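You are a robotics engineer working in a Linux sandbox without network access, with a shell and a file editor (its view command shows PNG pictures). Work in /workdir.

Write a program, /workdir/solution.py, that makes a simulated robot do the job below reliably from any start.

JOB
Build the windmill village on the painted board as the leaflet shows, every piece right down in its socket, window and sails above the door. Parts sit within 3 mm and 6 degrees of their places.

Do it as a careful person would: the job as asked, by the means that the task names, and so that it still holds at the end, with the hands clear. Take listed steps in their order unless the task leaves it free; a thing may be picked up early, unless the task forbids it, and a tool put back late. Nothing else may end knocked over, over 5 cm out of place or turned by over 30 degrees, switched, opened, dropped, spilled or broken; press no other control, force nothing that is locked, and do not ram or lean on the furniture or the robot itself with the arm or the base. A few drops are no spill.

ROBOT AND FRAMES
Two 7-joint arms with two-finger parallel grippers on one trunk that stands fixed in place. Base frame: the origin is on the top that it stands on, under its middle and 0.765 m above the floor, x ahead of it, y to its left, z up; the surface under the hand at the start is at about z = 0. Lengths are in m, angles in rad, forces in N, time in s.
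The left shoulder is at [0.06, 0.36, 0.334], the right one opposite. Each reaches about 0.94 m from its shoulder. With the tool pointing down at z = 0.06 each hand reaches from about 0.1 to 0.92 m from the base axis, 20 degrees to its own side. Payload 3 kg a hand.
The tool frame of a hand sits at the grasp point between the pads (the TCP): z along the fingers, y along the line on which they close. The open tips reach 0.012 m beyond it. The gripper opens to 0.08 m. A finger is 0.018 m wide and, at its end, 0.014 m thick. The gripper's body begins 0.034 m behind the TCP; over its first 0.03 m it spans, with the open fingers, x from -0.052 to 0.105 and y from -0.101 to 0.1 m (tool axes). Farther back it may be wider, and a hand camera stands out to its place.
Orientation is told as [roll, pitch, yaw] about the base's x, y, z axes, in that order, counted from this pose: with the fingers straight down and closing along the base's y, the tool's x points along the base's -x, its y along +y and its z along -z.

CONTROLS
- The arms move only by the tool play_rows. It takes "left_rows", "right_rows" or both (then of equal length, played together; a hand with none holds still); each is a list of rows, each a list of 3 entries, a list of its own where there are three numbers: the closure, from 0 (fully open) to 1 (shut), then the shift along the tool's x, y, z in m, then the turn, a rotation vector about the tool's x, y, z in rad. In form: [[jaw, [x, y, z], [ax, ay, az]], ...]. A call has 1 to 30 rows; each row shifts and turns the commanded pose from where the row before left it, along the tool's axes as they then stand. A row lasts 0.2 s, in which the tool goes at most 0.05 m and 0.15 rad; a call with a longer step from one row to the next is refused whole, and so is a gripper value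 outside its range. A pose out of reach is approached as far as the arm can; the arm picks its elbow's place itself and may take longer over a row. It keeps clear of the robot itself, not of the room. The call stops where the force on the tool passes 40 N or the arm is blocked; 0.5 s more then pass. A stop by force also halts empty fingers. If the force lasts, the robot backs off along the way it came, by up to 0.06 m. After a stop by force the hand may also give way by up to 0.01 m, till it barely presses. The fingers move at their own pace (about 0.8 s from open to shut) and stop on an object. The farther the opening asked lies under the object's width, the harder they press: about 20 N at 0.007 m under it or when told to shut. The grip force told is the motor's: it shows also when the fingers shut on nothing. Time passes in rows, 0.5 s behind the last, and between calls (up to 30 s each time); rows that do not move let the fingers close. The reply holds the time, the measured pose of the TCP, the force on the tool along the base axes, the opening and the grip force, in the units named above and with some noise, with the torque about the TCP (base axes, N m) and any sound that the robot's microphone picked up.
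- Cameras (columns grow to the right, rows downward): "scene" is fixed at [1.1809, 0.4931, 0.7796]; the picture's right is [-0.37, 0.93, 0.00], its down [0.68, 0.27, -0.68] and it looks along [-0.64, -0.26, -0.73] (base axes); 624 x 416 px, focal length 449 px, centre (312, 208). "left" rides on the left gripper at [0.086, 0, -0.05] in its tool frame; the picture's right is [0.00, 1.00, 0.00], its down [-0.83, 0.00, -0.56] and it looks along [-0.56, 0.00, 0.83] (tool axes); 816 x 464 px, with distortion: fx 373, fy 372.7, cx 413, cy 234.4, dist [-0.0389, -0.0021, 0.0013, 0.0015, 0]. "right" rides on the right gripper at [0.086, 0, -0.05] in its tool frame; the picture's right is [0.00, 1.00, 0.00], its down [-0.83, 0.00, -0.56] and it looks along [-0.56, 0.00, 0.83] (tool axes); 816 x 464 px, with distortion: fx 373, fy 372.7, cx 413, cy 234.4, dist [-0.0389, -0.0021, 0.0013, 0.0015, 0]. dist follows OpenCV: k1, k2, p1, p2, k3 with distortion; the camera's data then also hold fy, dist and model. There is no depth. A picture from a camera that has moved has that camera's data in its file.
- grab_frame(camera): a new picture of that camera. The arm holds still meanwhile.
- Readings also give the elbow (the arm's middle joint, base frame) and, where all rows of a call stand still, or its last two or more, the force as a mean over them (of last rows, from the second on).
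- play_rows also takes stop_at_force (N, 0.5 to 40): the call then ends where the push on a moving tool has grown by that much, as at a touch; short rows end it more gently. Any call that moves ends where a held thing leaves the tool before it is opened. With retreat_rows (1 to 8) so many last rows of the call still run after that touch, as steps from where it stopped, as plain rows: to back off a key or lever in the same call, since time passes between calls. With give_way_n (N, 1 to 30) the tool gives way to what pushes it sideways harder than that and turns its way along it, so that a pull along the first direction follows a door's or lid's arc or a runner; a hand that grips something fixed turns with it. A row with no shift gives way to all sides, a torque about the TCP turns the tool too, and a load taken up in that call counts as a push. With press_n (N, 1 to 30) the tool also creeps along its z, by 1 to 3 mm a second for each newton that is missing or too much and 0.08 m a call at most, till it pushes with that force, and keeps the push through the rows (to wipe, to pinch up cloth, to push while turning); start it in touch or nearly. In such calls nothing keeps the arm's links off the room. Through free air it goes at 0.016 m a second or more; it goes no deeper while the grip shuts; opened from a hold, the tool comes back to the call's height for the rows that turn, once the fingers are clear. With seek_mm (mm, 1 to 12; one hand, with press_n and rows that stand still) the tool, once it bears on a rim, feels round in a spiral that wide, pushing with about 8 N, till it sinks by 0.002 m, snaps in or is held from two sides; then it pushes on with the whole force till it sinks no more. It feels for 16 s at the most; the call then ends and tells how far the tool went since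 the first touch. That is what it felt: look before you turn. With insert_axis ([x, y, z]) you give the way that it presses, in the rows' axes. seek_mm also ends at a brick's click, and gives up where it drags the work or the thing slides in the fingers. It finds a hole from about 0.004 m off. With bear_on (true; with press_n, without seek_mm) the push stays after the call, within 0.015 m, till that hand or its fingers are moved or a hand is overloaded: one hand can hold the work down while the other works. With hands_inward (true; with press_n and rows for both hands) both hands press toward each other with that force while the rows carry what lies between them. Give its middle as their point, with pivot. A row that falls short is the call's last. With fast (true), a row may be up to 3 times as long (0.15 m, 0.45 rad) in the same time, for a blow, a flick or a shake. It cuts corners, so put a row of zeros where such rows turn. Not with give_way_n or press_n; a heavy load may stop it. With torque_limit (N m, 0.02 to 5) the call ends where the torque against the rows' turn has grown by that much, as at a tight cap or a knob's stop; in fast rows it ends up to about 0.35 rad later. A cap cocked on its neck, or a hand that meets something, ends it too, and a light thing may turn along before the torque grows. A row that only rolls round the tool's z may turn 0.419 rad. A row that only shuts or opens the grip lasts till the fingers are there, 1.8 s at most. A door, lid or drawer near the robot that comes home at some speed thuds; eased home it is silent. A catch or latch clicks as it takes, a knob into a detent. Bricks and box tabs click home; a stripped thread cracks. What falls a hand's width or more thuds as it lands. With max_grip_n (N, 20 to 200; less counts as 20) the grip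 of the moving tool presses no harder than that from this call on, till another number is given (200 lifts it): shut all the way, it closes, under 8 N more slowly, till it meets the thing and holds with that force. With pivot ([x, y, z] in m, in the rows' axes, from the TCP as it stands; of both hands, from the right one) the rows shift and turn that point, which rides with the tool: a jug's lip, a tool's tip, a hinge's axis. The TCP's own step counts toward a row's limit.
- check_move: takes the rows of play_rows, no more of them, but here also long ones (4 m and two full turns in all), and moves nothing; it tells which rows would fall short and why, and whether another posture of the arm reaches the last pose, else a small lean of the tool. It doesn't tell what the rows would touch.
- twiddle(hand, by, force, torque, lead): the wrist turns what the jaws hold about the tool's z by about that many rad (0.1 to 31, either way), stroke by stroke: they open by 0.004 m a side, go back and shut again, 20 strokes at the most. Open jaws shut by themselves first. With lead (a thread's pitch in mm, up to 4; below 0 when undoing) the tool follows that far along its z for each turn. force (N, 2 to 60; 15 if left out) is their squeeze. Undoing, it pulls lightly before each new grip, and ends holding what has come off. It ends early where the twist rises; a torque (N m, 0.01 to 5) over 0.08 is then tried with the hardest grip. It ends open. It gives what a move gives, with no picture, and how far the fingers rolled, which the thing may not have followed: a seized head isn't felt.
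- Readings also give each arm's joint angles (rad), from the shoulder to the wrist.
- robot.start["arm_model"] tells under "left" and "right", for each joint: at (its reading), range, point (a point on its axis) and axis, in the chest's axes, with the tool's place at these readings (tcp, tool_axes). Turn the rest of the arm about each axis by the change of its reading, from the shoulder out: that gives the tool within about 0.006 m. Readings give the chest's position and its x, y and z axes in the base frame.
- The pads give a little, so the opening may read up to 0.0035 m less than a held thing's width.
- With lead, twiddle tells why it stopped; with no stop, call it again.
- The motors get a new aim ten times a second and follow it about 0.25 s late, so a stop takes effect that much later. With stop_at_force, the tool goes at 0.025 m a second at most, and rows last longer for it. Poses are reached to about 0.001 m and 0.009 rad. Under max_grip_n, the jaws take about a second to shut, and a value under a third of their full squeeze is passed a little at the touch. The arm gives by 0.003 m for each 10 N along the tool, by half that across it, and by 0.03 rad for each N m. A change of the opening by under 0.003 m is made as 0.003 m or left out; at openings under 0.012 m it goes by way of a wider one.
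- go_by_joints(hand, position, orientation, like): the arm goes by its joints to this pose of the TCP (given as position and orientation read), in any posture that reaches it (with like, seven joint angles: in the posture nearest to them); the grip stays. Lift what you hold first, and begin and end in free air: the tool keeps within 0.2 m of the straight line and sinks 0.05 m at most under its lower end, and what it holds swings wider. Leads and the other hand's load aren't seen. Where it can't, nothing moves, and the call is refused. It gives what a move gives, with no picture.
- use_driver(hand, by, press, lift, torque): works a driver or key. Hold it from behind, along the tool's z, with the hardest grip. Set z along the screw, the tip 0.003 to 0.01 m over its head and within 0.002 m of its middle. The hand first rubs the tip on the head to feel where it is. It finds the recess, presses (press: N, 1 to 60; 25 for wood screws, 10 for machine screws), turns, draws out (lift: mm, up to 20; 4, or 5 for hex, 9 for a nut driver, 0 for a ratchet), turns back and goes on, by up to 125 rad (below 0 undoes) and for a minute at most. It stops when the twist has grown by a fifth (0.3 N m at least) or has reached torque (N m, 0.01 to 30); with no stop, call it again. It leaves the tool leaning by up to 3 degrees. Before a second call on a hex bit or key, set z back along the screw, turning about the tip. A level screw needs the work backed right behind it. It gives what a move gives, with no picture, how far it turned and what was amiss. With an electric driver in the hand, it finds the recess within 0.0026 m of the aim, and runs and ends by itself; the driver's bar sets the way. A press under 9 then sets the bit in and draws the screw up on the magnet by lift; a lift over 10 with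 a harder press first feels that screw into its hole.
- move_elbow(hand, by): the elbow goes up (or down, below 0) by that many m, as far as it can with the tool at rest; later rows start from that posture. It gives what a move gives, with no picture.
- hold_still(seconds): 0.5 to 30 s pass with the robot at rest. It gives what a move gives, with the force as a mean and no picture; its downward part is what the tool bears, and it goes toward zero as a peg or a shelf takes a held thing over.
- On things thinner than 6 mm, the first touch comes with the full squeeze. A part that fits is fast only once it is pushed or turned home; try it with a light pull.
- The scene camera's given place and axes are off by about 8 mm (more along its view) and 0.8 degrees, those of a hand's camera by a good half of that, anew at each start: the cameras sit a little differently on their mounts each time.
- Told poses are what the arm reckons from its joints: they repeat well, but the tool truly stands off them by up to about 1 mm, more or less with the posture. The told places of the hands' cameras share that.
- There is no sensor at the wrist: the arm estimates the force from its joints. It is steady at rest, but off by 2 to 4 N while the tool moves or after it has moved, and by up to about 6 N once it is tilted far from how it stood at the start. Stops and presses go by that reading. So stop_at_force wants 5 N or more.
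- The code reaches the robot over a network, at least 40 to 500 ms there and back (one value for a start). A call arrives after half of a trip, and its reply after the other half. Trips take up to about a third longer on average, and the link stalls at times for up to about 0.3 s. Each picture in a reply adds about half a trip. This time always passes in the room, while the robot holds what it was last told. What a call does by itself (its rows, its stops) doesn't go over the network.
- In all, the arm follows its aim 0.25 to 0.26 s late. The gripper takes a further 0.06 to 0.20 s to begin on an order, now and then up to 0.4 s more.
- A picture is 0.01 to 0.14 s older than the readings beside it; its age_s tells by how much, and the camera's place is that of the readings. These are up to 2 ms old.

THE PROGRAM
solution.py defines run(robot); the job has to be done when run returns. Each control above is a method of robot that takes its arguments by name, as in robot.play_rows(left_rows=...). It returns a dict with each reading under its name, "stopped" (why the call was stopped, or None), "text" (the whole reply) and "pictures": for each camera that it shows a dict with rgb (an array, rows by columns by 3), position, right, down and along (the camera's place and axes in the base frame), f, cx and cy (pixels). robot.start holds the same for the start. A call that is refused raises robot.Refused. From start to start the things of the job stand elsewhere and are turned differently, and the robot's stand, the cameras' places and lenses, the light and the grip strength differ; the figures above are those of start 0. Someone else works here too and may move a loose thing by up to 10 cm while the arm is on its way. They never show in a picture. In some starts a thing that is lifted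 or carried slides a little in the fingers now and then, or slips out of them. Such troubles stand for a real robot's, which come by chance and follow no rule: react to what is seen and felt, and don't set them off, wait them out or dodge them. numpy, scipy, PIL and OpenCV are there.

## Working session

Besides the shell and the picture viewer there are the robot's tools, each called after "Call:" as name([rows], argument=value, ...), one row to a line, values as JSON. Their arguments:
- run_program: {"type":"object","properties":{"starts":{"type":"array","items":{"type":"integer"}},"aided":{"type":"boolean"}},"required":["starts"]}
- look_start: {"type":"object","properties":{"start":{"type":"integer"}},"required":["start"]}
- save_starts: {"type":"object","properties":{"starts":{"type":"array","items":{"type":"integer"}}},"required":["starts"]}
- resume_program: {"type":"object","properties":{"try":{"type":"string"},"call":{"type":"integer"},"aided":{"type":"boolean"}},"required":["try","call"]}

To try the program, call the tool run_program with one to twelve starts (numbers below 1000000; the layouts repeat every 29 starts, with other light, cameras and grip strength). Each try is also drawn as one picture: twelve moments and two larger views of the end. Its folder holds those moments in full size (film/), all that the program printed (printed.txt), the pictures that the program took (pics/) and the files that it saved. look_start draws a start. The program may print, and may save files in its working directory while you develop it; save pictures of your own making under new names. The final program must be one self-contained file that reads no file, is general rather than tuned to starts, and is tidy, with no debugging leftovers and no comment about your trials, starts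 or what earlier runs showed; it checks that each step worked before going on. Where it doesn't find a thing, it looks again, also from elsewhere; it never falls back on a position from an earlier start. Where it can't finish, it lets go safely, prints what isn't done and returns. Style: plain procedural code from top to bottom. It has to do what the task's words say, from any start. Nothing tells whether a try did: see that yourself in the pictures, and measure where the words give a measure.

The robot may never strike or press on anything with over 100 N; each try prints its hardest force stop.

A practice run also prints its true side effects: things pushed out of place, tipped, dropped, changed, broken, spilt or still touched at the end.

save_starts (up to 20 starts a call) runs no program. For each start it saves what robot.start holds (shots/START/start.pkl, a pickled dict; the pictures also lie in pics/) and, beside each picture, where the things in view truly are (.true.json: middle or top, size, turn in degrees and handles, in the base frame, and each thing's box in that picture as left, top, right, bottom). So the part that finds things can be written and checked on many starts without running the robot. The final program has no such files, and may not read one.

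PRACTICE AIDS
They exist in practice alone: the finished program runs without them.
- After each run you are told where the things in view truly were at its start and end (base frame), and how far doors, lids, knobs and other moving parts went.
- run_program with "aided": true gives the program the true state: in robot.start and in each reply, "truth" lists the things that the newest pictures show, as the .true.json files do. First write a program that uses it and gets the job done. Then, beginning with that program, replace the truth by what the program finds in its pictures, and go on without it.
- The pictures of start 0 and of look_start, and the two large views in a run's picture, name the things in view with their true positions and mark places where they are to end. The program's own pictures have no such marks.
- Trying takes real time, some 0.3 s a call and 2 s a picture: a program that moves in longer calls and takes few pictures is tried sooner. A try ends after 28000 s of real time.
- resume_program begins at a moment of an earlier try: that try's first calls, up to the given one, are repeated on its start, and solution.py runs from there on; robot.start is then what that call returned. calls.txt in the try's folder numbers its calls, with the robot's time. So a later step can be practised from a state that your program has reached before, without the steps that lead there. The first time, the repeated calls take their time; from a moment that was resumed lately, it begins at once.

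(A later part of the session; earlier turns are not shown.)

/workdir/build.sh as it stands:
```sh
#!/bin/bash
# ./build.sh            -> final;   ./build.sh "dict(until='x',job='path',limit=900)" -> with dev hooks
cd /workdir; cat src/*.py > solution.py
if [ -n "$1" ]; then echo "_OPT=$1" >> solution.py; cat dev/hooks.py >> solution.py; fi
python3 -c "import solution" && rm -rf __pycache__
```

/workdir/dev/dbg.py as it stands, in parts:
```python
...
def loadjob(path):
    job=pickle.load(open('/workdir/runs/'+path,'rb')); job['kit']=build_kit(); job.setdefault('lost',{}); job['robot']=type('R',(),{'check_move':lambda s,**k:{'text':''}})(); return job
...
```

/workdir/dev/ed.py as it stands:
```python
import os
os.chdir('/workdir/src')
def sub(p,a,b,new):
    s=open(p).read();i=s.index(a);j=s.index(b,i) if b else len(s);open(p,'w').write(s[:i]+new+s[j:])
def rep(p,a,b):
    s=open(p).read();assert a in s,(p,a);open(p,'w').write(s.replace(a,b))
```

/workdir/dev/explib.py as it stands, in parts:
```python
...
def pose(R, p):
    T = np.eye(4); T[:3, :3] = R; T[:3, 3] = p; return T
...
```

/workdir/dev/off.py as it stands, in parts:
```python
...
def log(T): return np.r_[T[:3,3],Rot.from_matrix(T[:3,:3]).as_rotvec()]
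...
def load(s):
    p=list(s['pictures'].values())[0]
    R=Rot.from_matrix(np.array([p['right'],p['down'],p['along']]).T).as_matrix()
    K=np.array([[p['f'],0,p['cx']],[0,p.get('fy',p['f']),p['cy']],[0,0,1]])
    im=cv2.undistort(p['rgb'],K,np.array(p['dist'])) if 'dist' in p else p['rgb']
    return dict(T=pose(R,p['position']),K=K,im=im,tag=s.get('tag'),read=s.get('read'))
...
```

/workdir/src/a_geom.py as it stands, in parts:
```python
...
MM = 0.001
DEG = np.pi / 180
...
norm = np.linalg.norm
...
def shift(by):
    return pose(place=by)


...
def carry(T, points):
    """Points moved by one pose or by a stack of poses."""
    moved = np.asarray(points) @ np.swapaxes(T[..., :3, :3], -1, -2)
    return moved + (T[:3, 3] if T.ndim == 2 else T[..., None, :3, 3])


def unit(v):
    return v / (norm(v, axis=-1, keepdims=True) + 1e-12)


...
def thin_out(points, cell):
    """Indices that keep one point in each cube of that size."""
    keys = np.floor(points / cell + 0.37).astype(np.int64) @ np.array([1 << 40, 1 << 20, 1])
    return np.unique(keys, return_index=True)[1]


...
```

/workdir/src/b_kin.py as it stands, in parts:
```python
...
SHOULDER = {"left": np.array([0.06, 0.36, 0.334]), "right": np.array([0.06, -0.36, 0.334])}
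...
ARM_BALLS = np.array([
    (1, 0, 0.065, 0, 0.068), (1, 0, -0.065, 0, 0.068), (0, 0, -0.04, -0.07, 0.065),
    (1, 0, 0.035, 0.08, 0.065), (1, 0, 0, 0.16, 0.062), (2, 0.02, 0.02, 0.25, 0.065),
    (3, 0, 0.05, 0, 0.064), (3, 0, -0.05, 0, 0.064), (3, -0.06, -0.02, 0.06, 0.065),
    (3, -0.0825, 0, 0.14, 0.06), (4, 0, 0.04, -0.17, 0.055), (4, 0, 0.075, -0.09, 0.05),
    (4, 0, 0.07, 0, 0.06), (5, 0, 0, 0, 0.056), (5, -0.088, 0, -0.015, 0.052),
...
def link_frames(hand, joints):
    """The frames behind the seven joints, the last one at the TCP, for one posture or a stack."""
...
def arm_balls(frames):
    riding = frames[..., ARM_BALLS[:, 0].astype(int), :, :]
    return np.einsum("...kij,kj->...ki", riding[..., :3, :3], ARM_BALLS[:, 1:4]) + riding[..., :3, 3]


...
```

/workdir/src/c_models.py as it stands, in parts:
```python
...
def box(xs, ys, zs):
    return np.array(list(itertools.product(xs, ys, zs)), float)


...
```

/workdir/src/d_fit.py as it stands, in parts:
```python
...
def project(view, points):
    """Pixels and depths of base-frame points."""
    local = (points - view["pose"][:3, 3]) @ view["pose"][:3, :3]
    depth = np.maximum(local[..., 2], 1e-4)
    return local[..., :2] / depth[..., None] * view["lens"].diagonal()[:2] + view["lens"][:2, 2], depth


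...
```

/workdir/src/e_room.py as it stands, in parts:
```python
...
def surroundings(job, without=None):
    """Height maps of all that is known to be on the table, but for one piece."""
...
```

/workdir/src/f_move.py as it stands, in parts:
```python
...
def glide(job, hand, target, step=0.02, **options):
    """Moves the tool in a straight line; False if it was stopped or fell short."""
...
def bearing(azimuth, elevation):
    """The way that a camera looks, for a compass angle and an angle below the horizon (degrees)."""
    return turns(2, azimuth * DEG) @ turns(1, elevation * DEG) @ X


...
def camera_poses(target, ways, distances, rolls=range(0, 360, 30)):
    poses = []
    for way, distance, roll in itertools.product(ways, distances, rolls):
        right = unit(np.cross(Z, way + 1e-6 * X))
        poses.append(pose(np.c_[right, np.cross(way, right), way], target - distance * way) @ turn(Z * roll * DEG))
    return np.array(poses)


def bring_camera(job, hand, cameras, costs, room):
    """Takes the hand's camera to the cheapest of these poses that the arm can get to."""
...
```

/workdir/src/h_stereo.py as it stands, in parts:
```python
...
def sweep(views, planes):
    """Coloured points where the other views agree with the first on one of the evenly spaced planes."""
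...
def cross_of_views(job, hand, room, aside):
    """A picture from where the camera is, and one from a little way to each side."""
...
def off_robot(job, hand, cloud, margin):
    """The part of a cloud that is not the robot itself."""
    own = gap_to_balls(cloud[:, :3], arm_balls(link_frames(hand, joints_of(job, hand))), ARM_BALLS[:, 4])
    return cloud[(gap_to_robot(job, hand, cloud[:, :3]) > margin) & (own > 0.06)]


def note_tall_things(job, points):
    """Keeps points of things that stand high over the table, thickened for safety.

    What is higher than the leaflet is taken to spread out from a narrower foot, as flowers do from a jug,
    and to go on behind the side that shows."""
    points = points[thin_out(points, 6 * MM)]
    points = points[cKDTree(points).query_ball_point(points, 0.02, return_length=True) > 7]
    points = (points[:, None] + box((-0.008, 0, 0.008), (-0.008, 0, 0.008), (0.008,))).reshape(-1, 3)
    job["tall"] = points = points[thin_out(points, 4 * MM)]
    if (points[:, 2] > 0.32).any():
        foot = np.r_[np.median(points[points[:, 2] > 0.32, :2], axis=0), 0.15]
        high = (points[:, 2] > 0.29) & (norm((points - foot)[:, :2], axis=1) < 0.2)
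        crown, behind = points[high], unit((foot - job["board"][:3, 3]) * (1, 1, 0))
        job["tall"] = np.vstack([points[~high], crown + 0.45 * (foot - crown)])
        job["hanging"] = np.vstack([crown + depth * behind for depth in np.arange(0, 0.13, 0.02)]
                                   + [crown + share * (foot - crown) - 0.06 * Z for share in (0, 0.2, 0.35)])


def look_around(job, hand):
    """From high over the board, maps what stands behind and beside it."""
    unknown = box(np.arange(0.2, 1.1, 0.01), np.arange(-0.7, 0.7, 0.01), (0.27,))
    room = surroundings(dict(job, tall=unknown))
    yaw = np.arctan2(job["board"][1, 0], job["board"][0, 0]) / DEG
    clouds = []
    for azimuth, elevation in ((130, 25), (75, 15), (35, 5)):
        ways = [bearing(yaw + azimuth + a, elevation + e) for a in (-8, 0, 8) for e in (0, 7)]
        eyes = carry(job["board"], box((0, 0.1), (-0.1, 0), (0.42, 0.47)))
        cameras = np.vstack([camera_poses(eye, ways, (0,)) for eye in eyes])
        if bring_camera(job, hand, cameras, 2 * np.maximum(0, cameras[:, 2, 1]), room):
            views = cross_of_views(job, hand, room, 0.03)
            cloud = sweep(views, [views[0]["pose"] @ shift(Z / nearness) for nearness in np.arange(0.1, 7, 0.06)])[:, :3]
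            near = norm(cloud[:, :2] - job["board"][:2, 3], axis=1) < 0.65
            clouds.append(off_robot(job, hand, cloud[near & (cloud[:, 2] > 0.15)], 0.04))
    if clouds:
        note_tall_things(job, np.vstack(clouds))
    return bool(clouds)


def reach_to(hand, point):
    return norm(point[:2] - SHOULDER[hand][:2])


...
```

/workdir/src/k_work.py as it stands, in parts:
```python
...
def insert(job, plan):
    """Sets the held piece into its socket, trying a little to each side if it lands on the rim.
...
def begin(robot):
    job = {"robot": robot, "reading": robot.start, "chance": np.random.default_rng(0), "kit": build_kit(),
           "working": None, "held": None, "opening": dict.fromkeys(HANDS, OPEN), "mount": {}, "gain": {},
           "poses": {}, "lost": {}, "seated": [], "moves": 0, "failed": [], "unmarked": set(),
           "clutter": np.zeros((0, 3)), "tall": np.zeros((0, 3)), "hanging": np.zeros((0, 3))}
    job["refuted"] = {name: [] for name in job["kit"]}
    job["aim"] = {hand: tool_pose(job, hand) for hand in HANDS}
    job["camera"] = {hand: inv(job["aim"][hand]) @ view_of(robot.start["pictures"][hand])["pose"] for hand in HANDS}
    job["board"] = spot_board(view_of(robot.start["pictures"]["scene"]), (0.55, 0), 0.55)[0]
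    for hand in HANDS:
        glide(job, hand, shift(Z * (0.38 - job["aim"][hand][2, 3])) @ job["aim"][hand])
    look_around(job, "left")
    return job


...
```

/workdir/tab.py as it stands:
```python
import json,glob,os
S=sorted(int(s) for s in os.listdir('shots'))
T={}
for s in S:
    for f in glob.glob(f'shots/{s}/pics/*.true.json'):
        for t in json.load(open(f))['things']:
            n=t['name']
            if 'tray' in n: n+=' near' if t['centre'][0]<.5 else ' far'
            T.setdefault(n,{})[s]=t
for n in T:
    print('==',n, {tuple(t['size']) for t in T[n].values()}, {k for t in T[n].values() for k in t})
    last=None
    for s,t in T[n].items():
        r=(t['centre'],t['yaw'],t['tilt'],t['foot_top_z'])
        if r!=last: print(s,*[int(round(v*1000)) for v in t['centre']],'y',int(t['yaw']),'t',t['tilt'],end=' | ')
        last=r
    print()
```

```bash
cd /workdir && cat > dev/t9.py <<'E'
import sys; sys.path.insert(0,'/workdir/dev')
from dbg import *
rows=[]
for run,c in (('022_start49',(0.381,-0.526,0.254,.321,.229)),('022_start30',(0.926,-0.019,0.254,.229,.321))):
  for k in (2,3):
    views,cloud=pickle.load(open('runs/%s/sweep%d.pkl'%(run,k),'rb'))
    v=views[0];im=v['image'][:,:,::-1].copy();print(run,k,len(views),v['pose'][:3,3],v['pose'][:3,2])
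    B=box((c[0]-c[3]/2,c[0]+c[3]/2),(c[1]-c[4]/2,c[1]+c[4]/2),(.43,.503))
    for p,b in zip(project(v,B)[0],B): cv2.circle(im,tuple(np.clip(p,-9999,9999).astype(int).tolist()),5,(0,0,255) if b[2]>.5 else (255,0,0),-1)
    b=im//3
    px=project(v,cloud[:,:3].astype(float))[0].astype(int);cm=cv2.applyColorMap(np.arange(256,dtype=np.uint8)[None],cv2.COLORMAP_TURBO)[0]
    near=norm(cloud[:,:2]-c[:2],axis=1)<.25
    b[px[near,1].clip(0,463),px[near,0].clip(0,815)]=cm[(cloud[near,2]/.55*255).clip(0,255).astype(int)]
    print(np.percentile(cloud[near,2],(90,99,99.9,100)))
    rows.append(cv2.resize(np.hstack([im,b]),None,fx=.75,fy=.75,interpolation=cv2.INTER_AREA))
cv2.imwrite('v/a.png',np.vstack(rows))
E
python3 dev/t9.py
```

```text
022_start49 2 5 [ 0.59 -0.16  0.49] [-0.92  0.14 -0.37]
[0.48 0.49 0.49 0.49]
022_start49 3 5 [ 0.59 -0.06  0.44] [-0.41  0.88 -0.21]Traceback (most recent call last):
  File "/workdir/dev/t9.py", line 14, in <module>
    print(np.percentile(cloud[near,2],(90,99,99.9,100)))
          ~~~~~~~~~~~~~^^^^^^^^^^^^^^^^^^^^^^^^^^^^^^^^
    return _quantile_unchecked(
        a, q, axis, out, overwrite_input, method, keepdims, weights)
    return _ureduce(a,
                    func=_quantile_ureduce_func,
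    ...<5 lines>...
                    overwrite_input=overwrite_input,
                    method=method)
    r = func(a, **kwargs)
    result = _quantile(arr,
                       quantiles=q,
    ...<2 lines>...
                       out=out,
                       weights=wgt)
    slices_having_nans = np.isnan(arr[-1, ...])
                                  ~~~^^^^^^^^^
IndexError: index -1 is out of bounds for axis 0 with size 0
```

View /workdir/v/a.png

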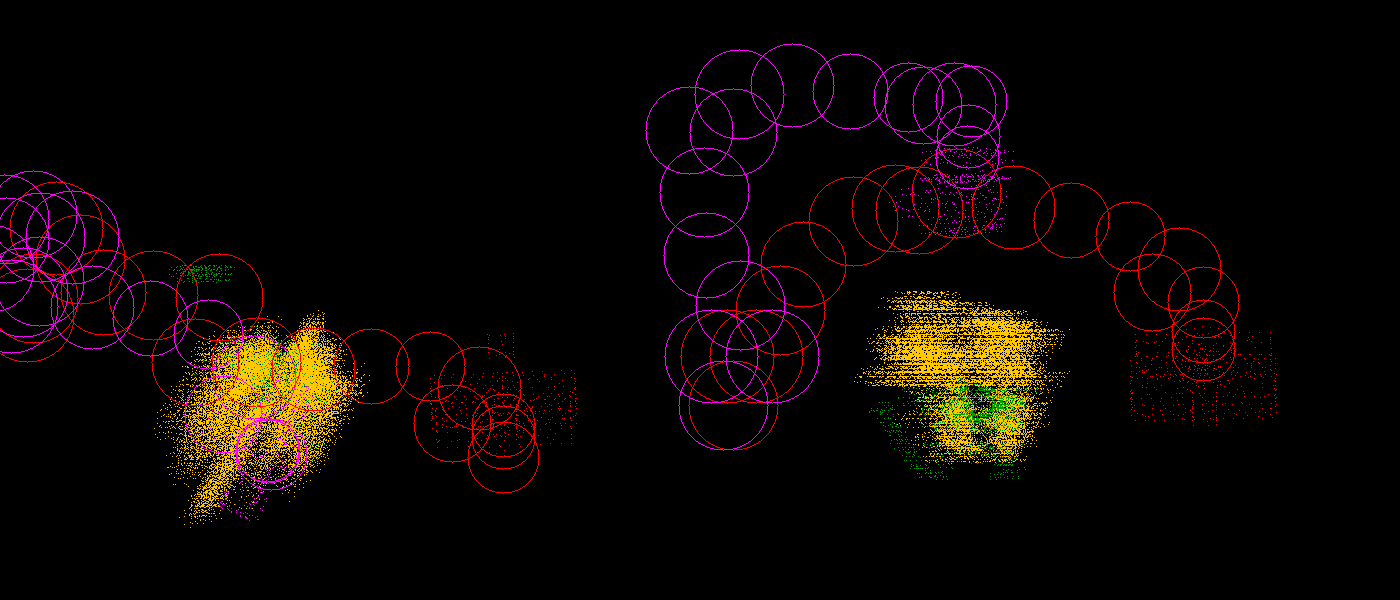

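```bash
cd /workdir && sed -i 's/for k in (2,3):/for k in (1,):/' dev/t9.py && python3 dev/t9.py
```

```text
022_start49 1 5 [ 0.59 -0.06  0.49] [-0.67 -0.52 -0.53]
[0.38 0.47 0.48 0.48]
022_start30 1 5 [0.45 0.28 0.44] [ 0.45 -0.72 -0.53]
[0.31 0.34 0.36 0.36]
```

View /workdir/v/a.png

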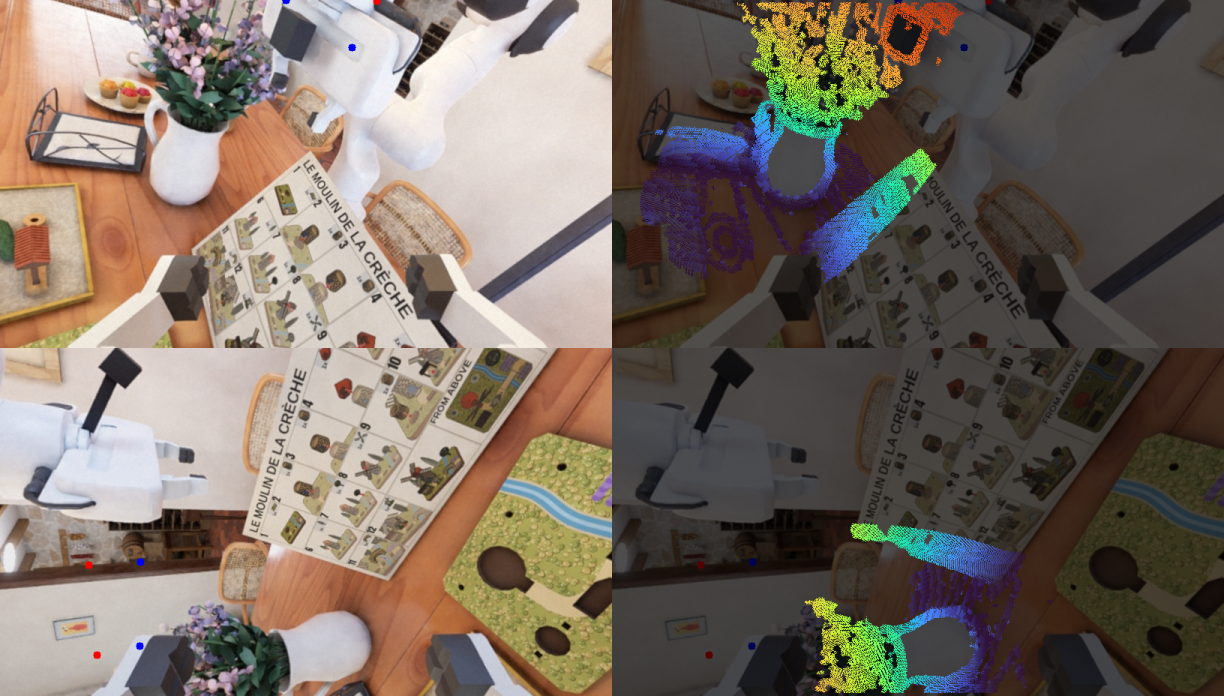

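```bash
cd /workdir && python3 - <<'E'
import pickle,numpy as np
for s in range(29):
    try: d=pickle.load(open(f'shots/{s}/start.pkl','rb'))
    except Exception as e: continue
    if s in (0,1,2,3,7,20,17,22): print(s,np.round(d['left_position'],2),np.round(d['right_position'],2),np.round(d['right_joint angles'],2),np.round(d['right_orientation'],2))
E
sed -n '/^def calibrate/,/^def /p;/^def scan/,/^def /p' src/*.py | head -70; python3 tab.py | cut -c1-60 | head -5
```

```text
0 [0.53 0.41 0.3 ] [ 0.55 -0.02  0.28] [ 0.53  0.19  0.08  1.97 -0.02  0.98  0.62] [0. 0. 0.]
1 [0.5  0.45 0.29] [ 0.6  -0.04  0.31] [ 0.45  0.25  0.09  1.79 -0.03  1.1   0.56] [0. 0. 0.]
2 [0.41 0.53 0.35] [ 0.59 -0.03  0.29] [ 0.47  0.26  0.09  1.84 -0.03  1.04  0.58] [0. 0. 0.]
3 [0.51 0.4  0.27] [ 0.62 -0.07  0.3 ] [ 0.42  0.28  0.06  1.78 -0.02  1.07  0.48] [-0. -0.  0.]
7 [0.55 0.08 0.33] [ 0.38 -0.3   0.26] [ 0.08 -0.63  0.1   2.86  0.07  0.91  0.12] [0. 0. 0.]
17 [0.42 0.53 0.35] [0.49 0.01 0.34] [ 0.61  0.04  0.11  2.   -0.    1.1   0.72] [ 0. -0.  0.]
20 [0.61 0.09 0.24] [ 0.38 -0.3   0.28] [ 0.1  -0.63  0.09  2.81  0.06  0.96  0.14] [0. 0. 0.]
22 [0.44 0.51 0.35] [0.52 0.02 0.25] [ 0.59  0.22  0.11  2.   -0.03  0.93  0.71] [ 0. -0.  0.]
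def calibrate(job, hand):
    """Looks at the board from several sides to learn how the hand's camera sits and how it tints colours."""
    room = surroundings(job)
    views = []
    for x, y, distance in ((0, 0, 0.25), (-0.07, -0.03, 0.2), (0.07, -0.03, 0.2), (0, 0, 0.34), (0, -0.07, 0.22),
                           (-0.07, 0.04, 0.26), (0.07, 0.04, 0.26), (0, 0, 0.18)):
        target = carry(job["board"], (x, y, 0))
        cameras = camera_poses(target, bearings((55, 72, 90)), distance + np.array([0, 0.07, 0.14]))
        far = 20 * (norm(cameras[:, :3, 3] - target, axis=1) - distance)
        costs = far + 8 * (1 + cameras[:, 2, 2])
        if views:
            traces = np.einsum("nij,kij->nk", cameras[:, :3, :3], np.array([view["pose"][:3, :3] for view in views]))
            costs = far - 4 * np.minimum(1.2, np.arccos(np.clip((traces.max(1) - 1) / 2, -1, 1)))
        if bring_camera(job, hand, cameras, costs, room):
            views.append(snap(job, hand))
    if len(views) < 5:
        return False
    board, score = spot_board(views[0], job["board"][:3, 3], 0.27)
    solved = solve_mount(views, board) if score > 0.3 else None
    if solved is None:
        return False
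    job["mount"][hand], views, board = solved
    if "paint" not in job:
        learn_board(job, views, spot_board(views[0], board[:3, 3], 0.18)[0] @ shift(Z * (board[2, 3] - BOARD_HEIGHT)))
    lawn = np.median([from_above(view, board, BOARD_HALF * MM, 2 * MM) for view in views], axis=(0, 1, 2))
    job["gain"][hand] = np.float32((178, 190, 118) / lawn)
    return True


def make_ready(job, hand):
def scan(job, hand, target):
    """Views of the table round a point from above, and the coloured points that they give; or None."""
    room = surroundings(job)
    cameras = camera_poses(target, bearings((60, 70, 80, 90)), (0.3, 0.35))
    costs = 20 * (1 + cameras[:, 2, 2]) + 15 * norm(cameras[:, :3, 3] - target, axis=1)
    if not bring_camera(job, hand, cameras, costs, room):
        return None
    views = cross_of_views(job, hand, room, 0.035)
    height = views[0]["pose"][2, 3]
    cloud = sweep(views, [shift(Z * (height - 1 / nearness))
                          for nearness in np.linspace(1 / (height + 0.012), 1 / (height - 0.14), 130)])
    cloud = cloud[norm(cloud[:, :2] - target[:2], axis=1) < 0.27]
    return views, off_robot(job, hand, cloud[thin_out(cloud[:, :3], 1.5 * MM)], 0.004)


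# ---------------------------------------------------------------- finding the pieces in coloured points

def attitudes(shape):
== painted village board {(0.25, 0.19, 0.019)} {'centre', 'n
0 549 183 10 y 180 t 0 | 1 549 183 10 y -180 t 0 | 3 549 183
== mill tower foot {(0.058, 0.068, 0.06)} {'centre', 'name',
0 751 413 38 y -145 t 0 | 1 756 405 38 y -146 t 0 | 2 769 41
== mill tower top {(0.055, 0.055, 0.05)} {'centre', 'name', 
```

```bash
cd /workdir && cat > /tmp/e.py <<'E'
import sys; sys.path.insert(0,'/workdir/dev')
from ed import *
sub('h_stereo.py','def look_around','def reach_to' if 'def reach_to' in open('h_stereo.py').read() else None,'''def tall_points(job, hand, cameras, room):
    """Points of what stands high over the table, seen from one of these camera poses."""
    if not bring_camera(job, hand, cameras, np.maximum(0, cameras[:, 2, 1]), room):
        return np.zeros((0, 3))
    views = cross_of_views(job, hand, room, 0.03)
    cloud = sweep(views, [views[0]["pose"] @ shift(Z / nearness) for nearness in np.arange(0.1, 7, 0.06)])[:, :3]
    near = norm(cloud[:, :2] - job["board"][:2, 3], axis=1) < 0.65
    cloud = off_robot(job, hand, cloud[near & (cloud[:, 2] > 0.15)], 0.03)
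    cloud = cloud[thin_out(cloud, 6 * MM)]
    return cloud[cKDTree(cloud).query_ball_point(cloud, 0.02, return_length=True) > 7]


def look_around(job, hand):
    """From high over the board, maps what stands behind and beside it, and the tallest thing from two more sides."""
    unknown = box(np.arange(0.2, 1.1, 0.01), np.arange(-0.7, 0.7, 0.01), (0.27,))
    room = surroundings(dict(job, tall=unknown))
    yaw = np.arctan2(job["board"][1, 0], job["board"][0, 0]) / DEG
    points = np.zeros((0, 3))
    for azimuth in (35, 85, 140):
        ways = [bearing(yaw + azimuth + a, elevation) for a in (-8, 0, 8) for elevation in (18, 25)]
        eyes = carry(job["board"], box((0, 0.1), (-0.1, 0), (0.42, 0.47)))
        cameras = np.vstack([camera_poses(eye, ways, (0,)) for eye in eyes])
        points = np.vstack([points, tall_points(job, hand, cameras, room)])
    for aside in (-20, 20):
        if (points[:, 2] > 0.3).any():
            target = np.r_[np.median(points[points[:, 2] > 0.3, :2], axis=0), 0.4]
            azimuth = np.arctan2(*(target - job["board"][:3, 3])[1::-1]) / DEG + aside
            ways = [bearing(azimuth + a, elevation) for a in (-8, 0, 8) for elevation in (8, 16, 24)]
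            points = np.vstack([points, tall_points(job, hand, camera_poses(target, ways, (0.4, 0.46, 0.52)), room)])
    job["raw"] = points
    note_tall_things(job, points)


''')
rep('h_stereo.py','''    points = points[thin_out(points, 6 * MM)]
    points = points[cKDTree(points).query_ball_point(points, 0.02, return_length=True) > 7]
''','')
rep('k_work.py','''        glide(job, hand, shift(Z * (0.38 - job["aim"][hand][2, 3])) @ job["aim"][hand])
''','''        glide(job, hand, shift(Z * (0.38 - job["aim"][hand][2, 3])) @ job["aim"][hand])
    outward = (job["aim"]["right"][:3, 3] - SHOULDER["right"]) * (1, 1, 0)
    glide(job, "right", pose(job["aim"]["right"][:3, :3], SHOULDER["right"] + 0.33 * unit(outward) + 0.25 * Z))
''')
E
python3 /tmp/e.py; sed -n '/^def thin_out/,/^def /p' src/*.py; ./build.sh "dict(until='tower foot',sweeps=1)"
```

```text
def thin_out(points, cell):
    """Indices that keep one point in each cube of that size."""
    keys = np.floor(points / cell + 0.37).astype(np.int64) @ np.array([1 << 40, 1 << 20, 1])
    return np.unique(keys, return_index=True)[1]


def at_most(indices, count):
```

Call:
run_program(starts=[49,30])

```text
start 49: the program ran to its end; ended at 126 s after 80 calls; force stops 0; side effects: none; picture: runs/023_start49/film.png
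truly, at the start (base frame, m): painted village board middle [0.583, -0.149, 0.01], turned 90.0 degrees; mill tower foot middle [0.813, -0.46, 0.038], turned 127.0 degrees; mill tower top middle [0.819, -0.23, 0.025], turned -60.0 degrees; well roof middle [0.625, -0.379, 0.046], turned 90.0 degrees; mill roof middle [0.712, -0.37, 0.034], turned 150.0 degrees; sail cross middle [0.69, 0.167, 0.03], turned -96.0 degrees; tall cypress middle [0.608, 0.05, 0.071], turned 89.0 degrees; stone well middle [0.715, -0.473, 0.024], turned 90.0 degrees; stone bridge middle [0.83, 0.161, 0.024], turned 104.0 degrees; little olive tree middle [0.527, 0.097, 0.034], turned 109.0 degrees; clay donkey middle [0.796, 0.053, 0.037], turned 173.0 degrees; short cypress middle [0.661, -0.446, 0.02], turned -167.0 degrees; flower bunch middle [0.381, -0.526, 0.254], turned 0.0 degrees; windmill leaflet middle [0.338, -0.142, 0.133], turned 84.0 degrees; flower jug middle [0.399, -0.546, 0.101], turned -50.0 degrees; village piece tray middle [0.719, 0.118, 0.014], turned 89.0 degrees
truly, at the end (base frame, m): painted village board middle [0.583, -0.149, 0.01], turned 90.0 degrees; mill tower foot middle [0.813, -0.46, 0.038], turned 127.0 degrees; mill tower top middle [0.819, -0.23, 0.025], turned -60.0 degrees; well roof middle [0.625, -0.379, 0.046], turned 90.0 degrees; mill roof middle [0.712, -0.37, 0.034], turned 150.0 degrees; sail cross middle [0.69, 0.167, 0.03], turned -96.0 degrees; tall cypress middle [0.608, 0.05, 0.071], turned 89.0 degrees; stone well middle [0.715, -0.473, 0.024], turned 90.0 degrees; stone bridge middle [0.83, 0.161, 0.024], turned 104.0 degrees; little olive tree middle [0.527, 0.097, 0.034], turned 109.0 degrees; clay donkey middle [0.796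, 0.053, 0.037], turned 173.0 degrees; short cypress middle [0.661, -0.446, 0.02], turned -167.0 degrees; flower bunch middle [0.381, -0.526, 0.254], turned 0.0 degrees; windmill leaflet middle [0.338, -0.142, 0.133], turned 84.0 degrees

start 30: the program ran to its end; ended at 115 s after 78 calls; force stops 0; side effects: none; picture: runs/023_start30/film.png
truly, at the start (base frame, m): painted village board middle [0.549, 0.183, 0.01], turned 180.0 degrees; mill tower foot middle [0.756, 0.404, 0.038], turned -146.0 degrees; mill tower top middle [0.864, 0.401, 0.033], turned 129.0 degrees; well roof middle [0.871, 0.2, 0.027], turned 145.0 degrees; mill roof middle [0.754, 0.305, 0.034], turned -121.0 degrees; sail cross middle [0.343, 0.304, 0.03], turned -89.0 degrees; tall cypress middle [0.35, 0.208, 0.071], turned 179.0 degrees; stone well middle [0.846, 0.281, 0.024], turned -60.0 degrees; stone bridge middle [0.244, 0.473, 0.02], turned -125.0 degrees; little olive tree middle [0.198, 0.182, 0.042], turned 178.0 degrees; clay donkey middle [0.186, 0.365, 0.037], turned -92.0 degrees; short cypress middle [0.67, 0.364, 0.013], turned 60.0 degrees; windmill leaflet middle [0.527, -0.073, 0.133], turned 172.0 degrees; flower bunch middle [0.926, -0.019, 0.254], turned 90.0 degrees; flower jug middle [0.946, -0.001, 0.101], turned 40.0 degrees; village piece tray middle [0.282, 0.319, 0.014], turned 179.0 degrees
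truly, at the end (base frame, m): painted village board middle [0.549, 0.183, 0.01], turned 180.0 degrees; mill tower foot middle [0.756, 0.404, 0.038], turned -146.0 degrees; mill tower top middle [0.864, 0.401, 0.033], turned 129.0 degrees; well roof middle [0.871, 0.2, 0.027], turned 145.0 degrees; mill roof middle [0.754, 0.305, 0.034], turned -121.0 degrees; sail cross middle [0.343, 0.304, 0.03], turned -89.0 degrees; tall cypress middle [0.35, 0.208, 0.071], turned 179.0 degrees; stone well middle [0.846, 0.281, 0.024], turned -60.0 degrees; stone bridge middle [0.244, 0.473, 0.02], turned -125.0 degrees; little olive tree middle [0.198, 0.182, 0.042], turned 178.0 degrees; clay donkey middle [0.186, 0.365, 0.037], turned -92.0 degrees; short cypress middle [0.67, 0.364, 0.013], turned 60.0 degrees
```

```bash
cd /workdir && cat > dev/t9.py <<'E'
import sys; sys.path.insert(0,'/workdir/dev')
from dbg import *
rows=[]
cm=cv2.applyColorMap(np.arange(256,dtype=np.uint8)[None],cv2.COLORMAP_TURBO)[0]
for run,c in (('023_start49',(0.381,-0.526,0.254,.321,.229)),('023_start30',(0.926,-0.019,0.254,.229,.321))):
    print(open('runs/%s/log.txt'%run).read()[-300:])
    job=loadjob(glob.glob('runs/%s/job*.pkl'%run)[0][5:]);P=job['raw']; P=P[norm(P[:,:2]-c[:2],axis=1)<.35]
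    ims=[]
    for a,b,sa in ((0,1,1),(0,2,1),(1,2,1)):
        im=np.zeros((420,420,3),np.uint8);o=np.array([c[0],c[1],.3])
        def uv(p): return (int(210+(p[a]-o[a])*700),int(210-(p[b]-o[b])*700))
        for p in job['hanging'][::4]: cv2.circle(im,uv(p),0,(70,70,70))
        for p in P[np.argsort(P[:,2])]: cv2.circle(im,uv(p),0,cm[min(255,int(p[2]/.55*255))].tolist())
        cv2.rectangle(im,uv((c[0]-c[3]/2,c[1]-c[4]/2,0)),uv((c[0]+c[3]/2,c[1]+c[4]/2,.503)),(255,255,255))
        ims.append(im)
    v=pickle.load(open('runs/%s/sweep5.pkl'%run,'rb'))[0][0]['image'][:,:,::-1]
    rows.append(np.hstack(ims+[cv2.resize(v,(420,420))]))
cv2.imwrite('v/a.png',np.vstack(rows))
E
python3 dev/t9.py
```

```text
  31 c3    STOP play_rows stopped in row 11 (right hand): the arm was blocked (hand on something outside); the commanded pose is now the measured  [ 382.6 -298.6  556.4]
 253 c80 == tower foot
 253 c80 end

 226 c78 == tower foot
 226 c78 end
```

View /workdir/v/a.png

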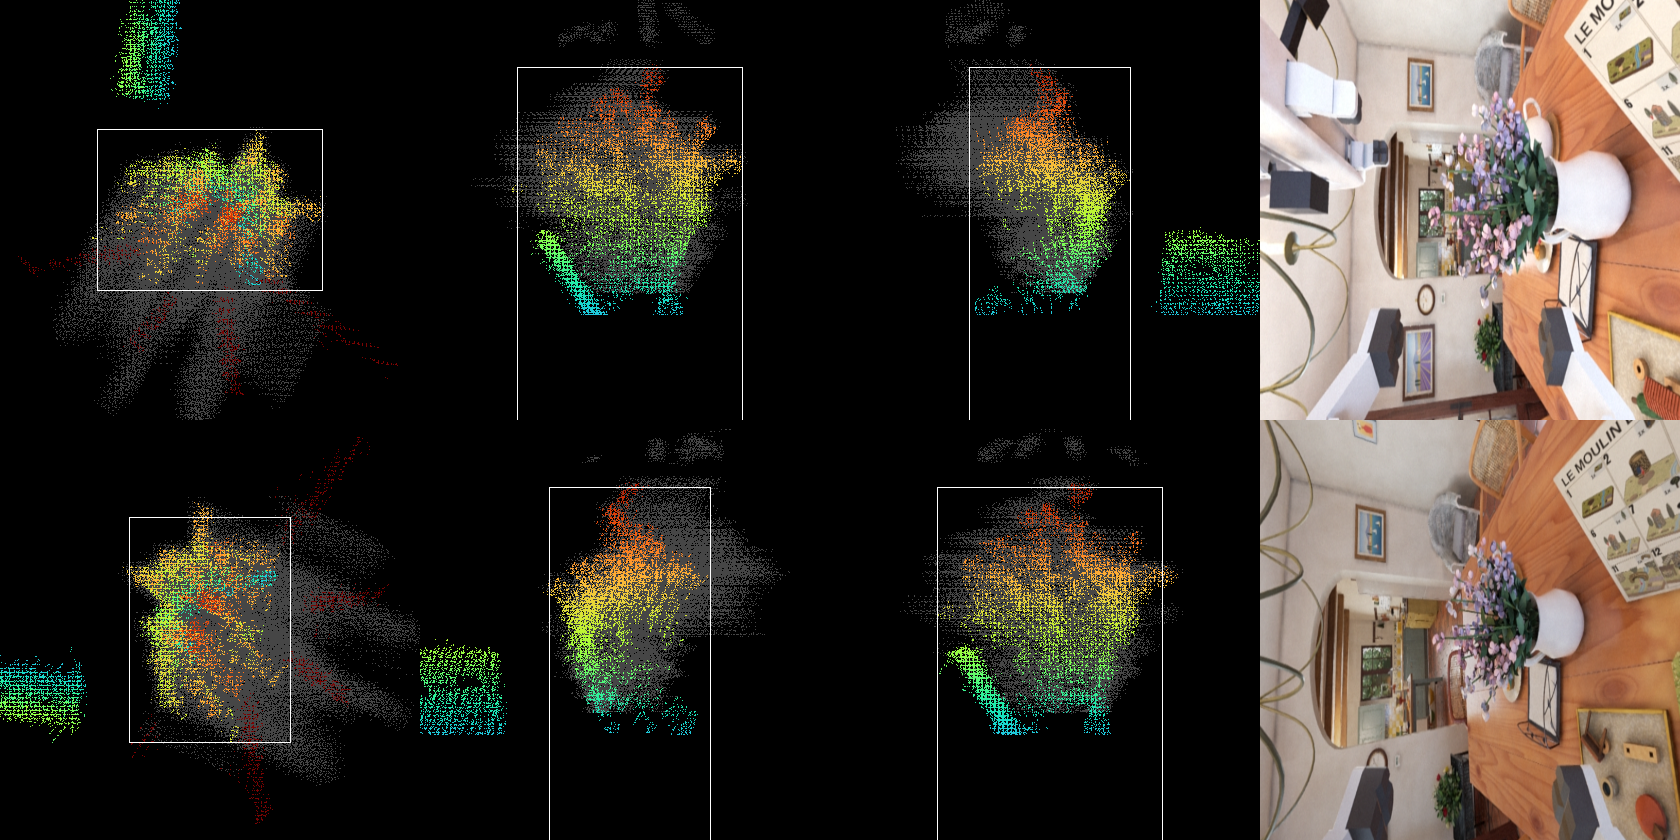

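```bash
cd /workdir && cat > dev/t9.py <<'E'
import sys; sys.path.insert(0,'/workdir/dev')
from dbg import *
cm=cv2.applyColorMap(np.arange(256,dtype=np.uint8)[None],cv2.COLORMAP_TURBO)[0]
rows=[]
for run,c in (('023_start49',(0.381,-0.526)),('023_start30',(0.926,-0.019))):
    P=np.vstack([pickle.load(open('runs/%s/sweep%d.pkl'%(run,k),'rb'))[1][:,:3] for k in range(1,6)]).astype(float)
    P=P[(norm(P[:,:2]-c,axis=1)<.6)&(P[:,2]>.3)&(P[:,2]<1.2)]
    job=loadjob(glob.glob('runs/%s/job*.pkl'%run)[0][5:]);P=off_robot(job,'left',P,0.0)
    ims=[]
    for a,b in ((0,1),(0,2),(1,2)):
        im=np.zeros((480,480,3),np.uint8);o=np.array([c[0],c[1],.65])
        def uv(p): return (int(240+(p[a]-o[a])*480),int(240-(p[b]-o[b])*480))
        for g in np.arange(-1,1.5,.1):
            u,v=uv((g,g,g));cv2.line(im,(u,0),(u,480),(40,40,40));cv2.line(im,(0,v),(480,v),(40,40,40));cv2.putText(im,'%.1f'%g,(u,10),0,.3,(255,255,255));cv2.putText(im,'%.1f'%g,(0,v),0,.3,(255,255,255))
        for p in P[np.argsort(P[:,2])]: cv2.circle(im,uv(p),0,cm[min(255,int((p[2]-.3)/.6*255))].tolist())
        if '49' in run:
            sw=np.loadtxt('runs/021_start49/swings.txt')
            for n,col in ((482,(0,0,255)),(1233,(255,0,255)),(1237,(255,255,255))):
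                q=sw[sw[:,0]==n-1][-1][16:23];f=link_frames('right',q)
                for p,r in zip(arm_balls(f)[5:],ARM_BALLS[5:,4]): cv2.circle(im,uv(p),int(r*480),col)
        ims.append(im)
    rows.append(np.hstack(ims))
vs=[pickle.load(open('runs/%s/sweep%d.pkl'%(r,k),'rb'))[0][0]['image'][:,:,::-1] for r,k in (('023_start49',4),('023_start30',4))]
rows.append(cv2.resize(np.hstack(vs),(1440,410)))
cv2.imwrite('v/a.png',np.vstack(rows))
E
python3 dev/t9.py; grep -n "" runs/023_start49/calls.txt | sed -n 1,5p | cut -c1-200
```

```text
1:1 10.6 s play_rows
2:2 12.8 s play_rows
3:3 15.7 s play_rows
4:4 19.1 s go_by_joints
5:5 22.2 s go_by_joints
```

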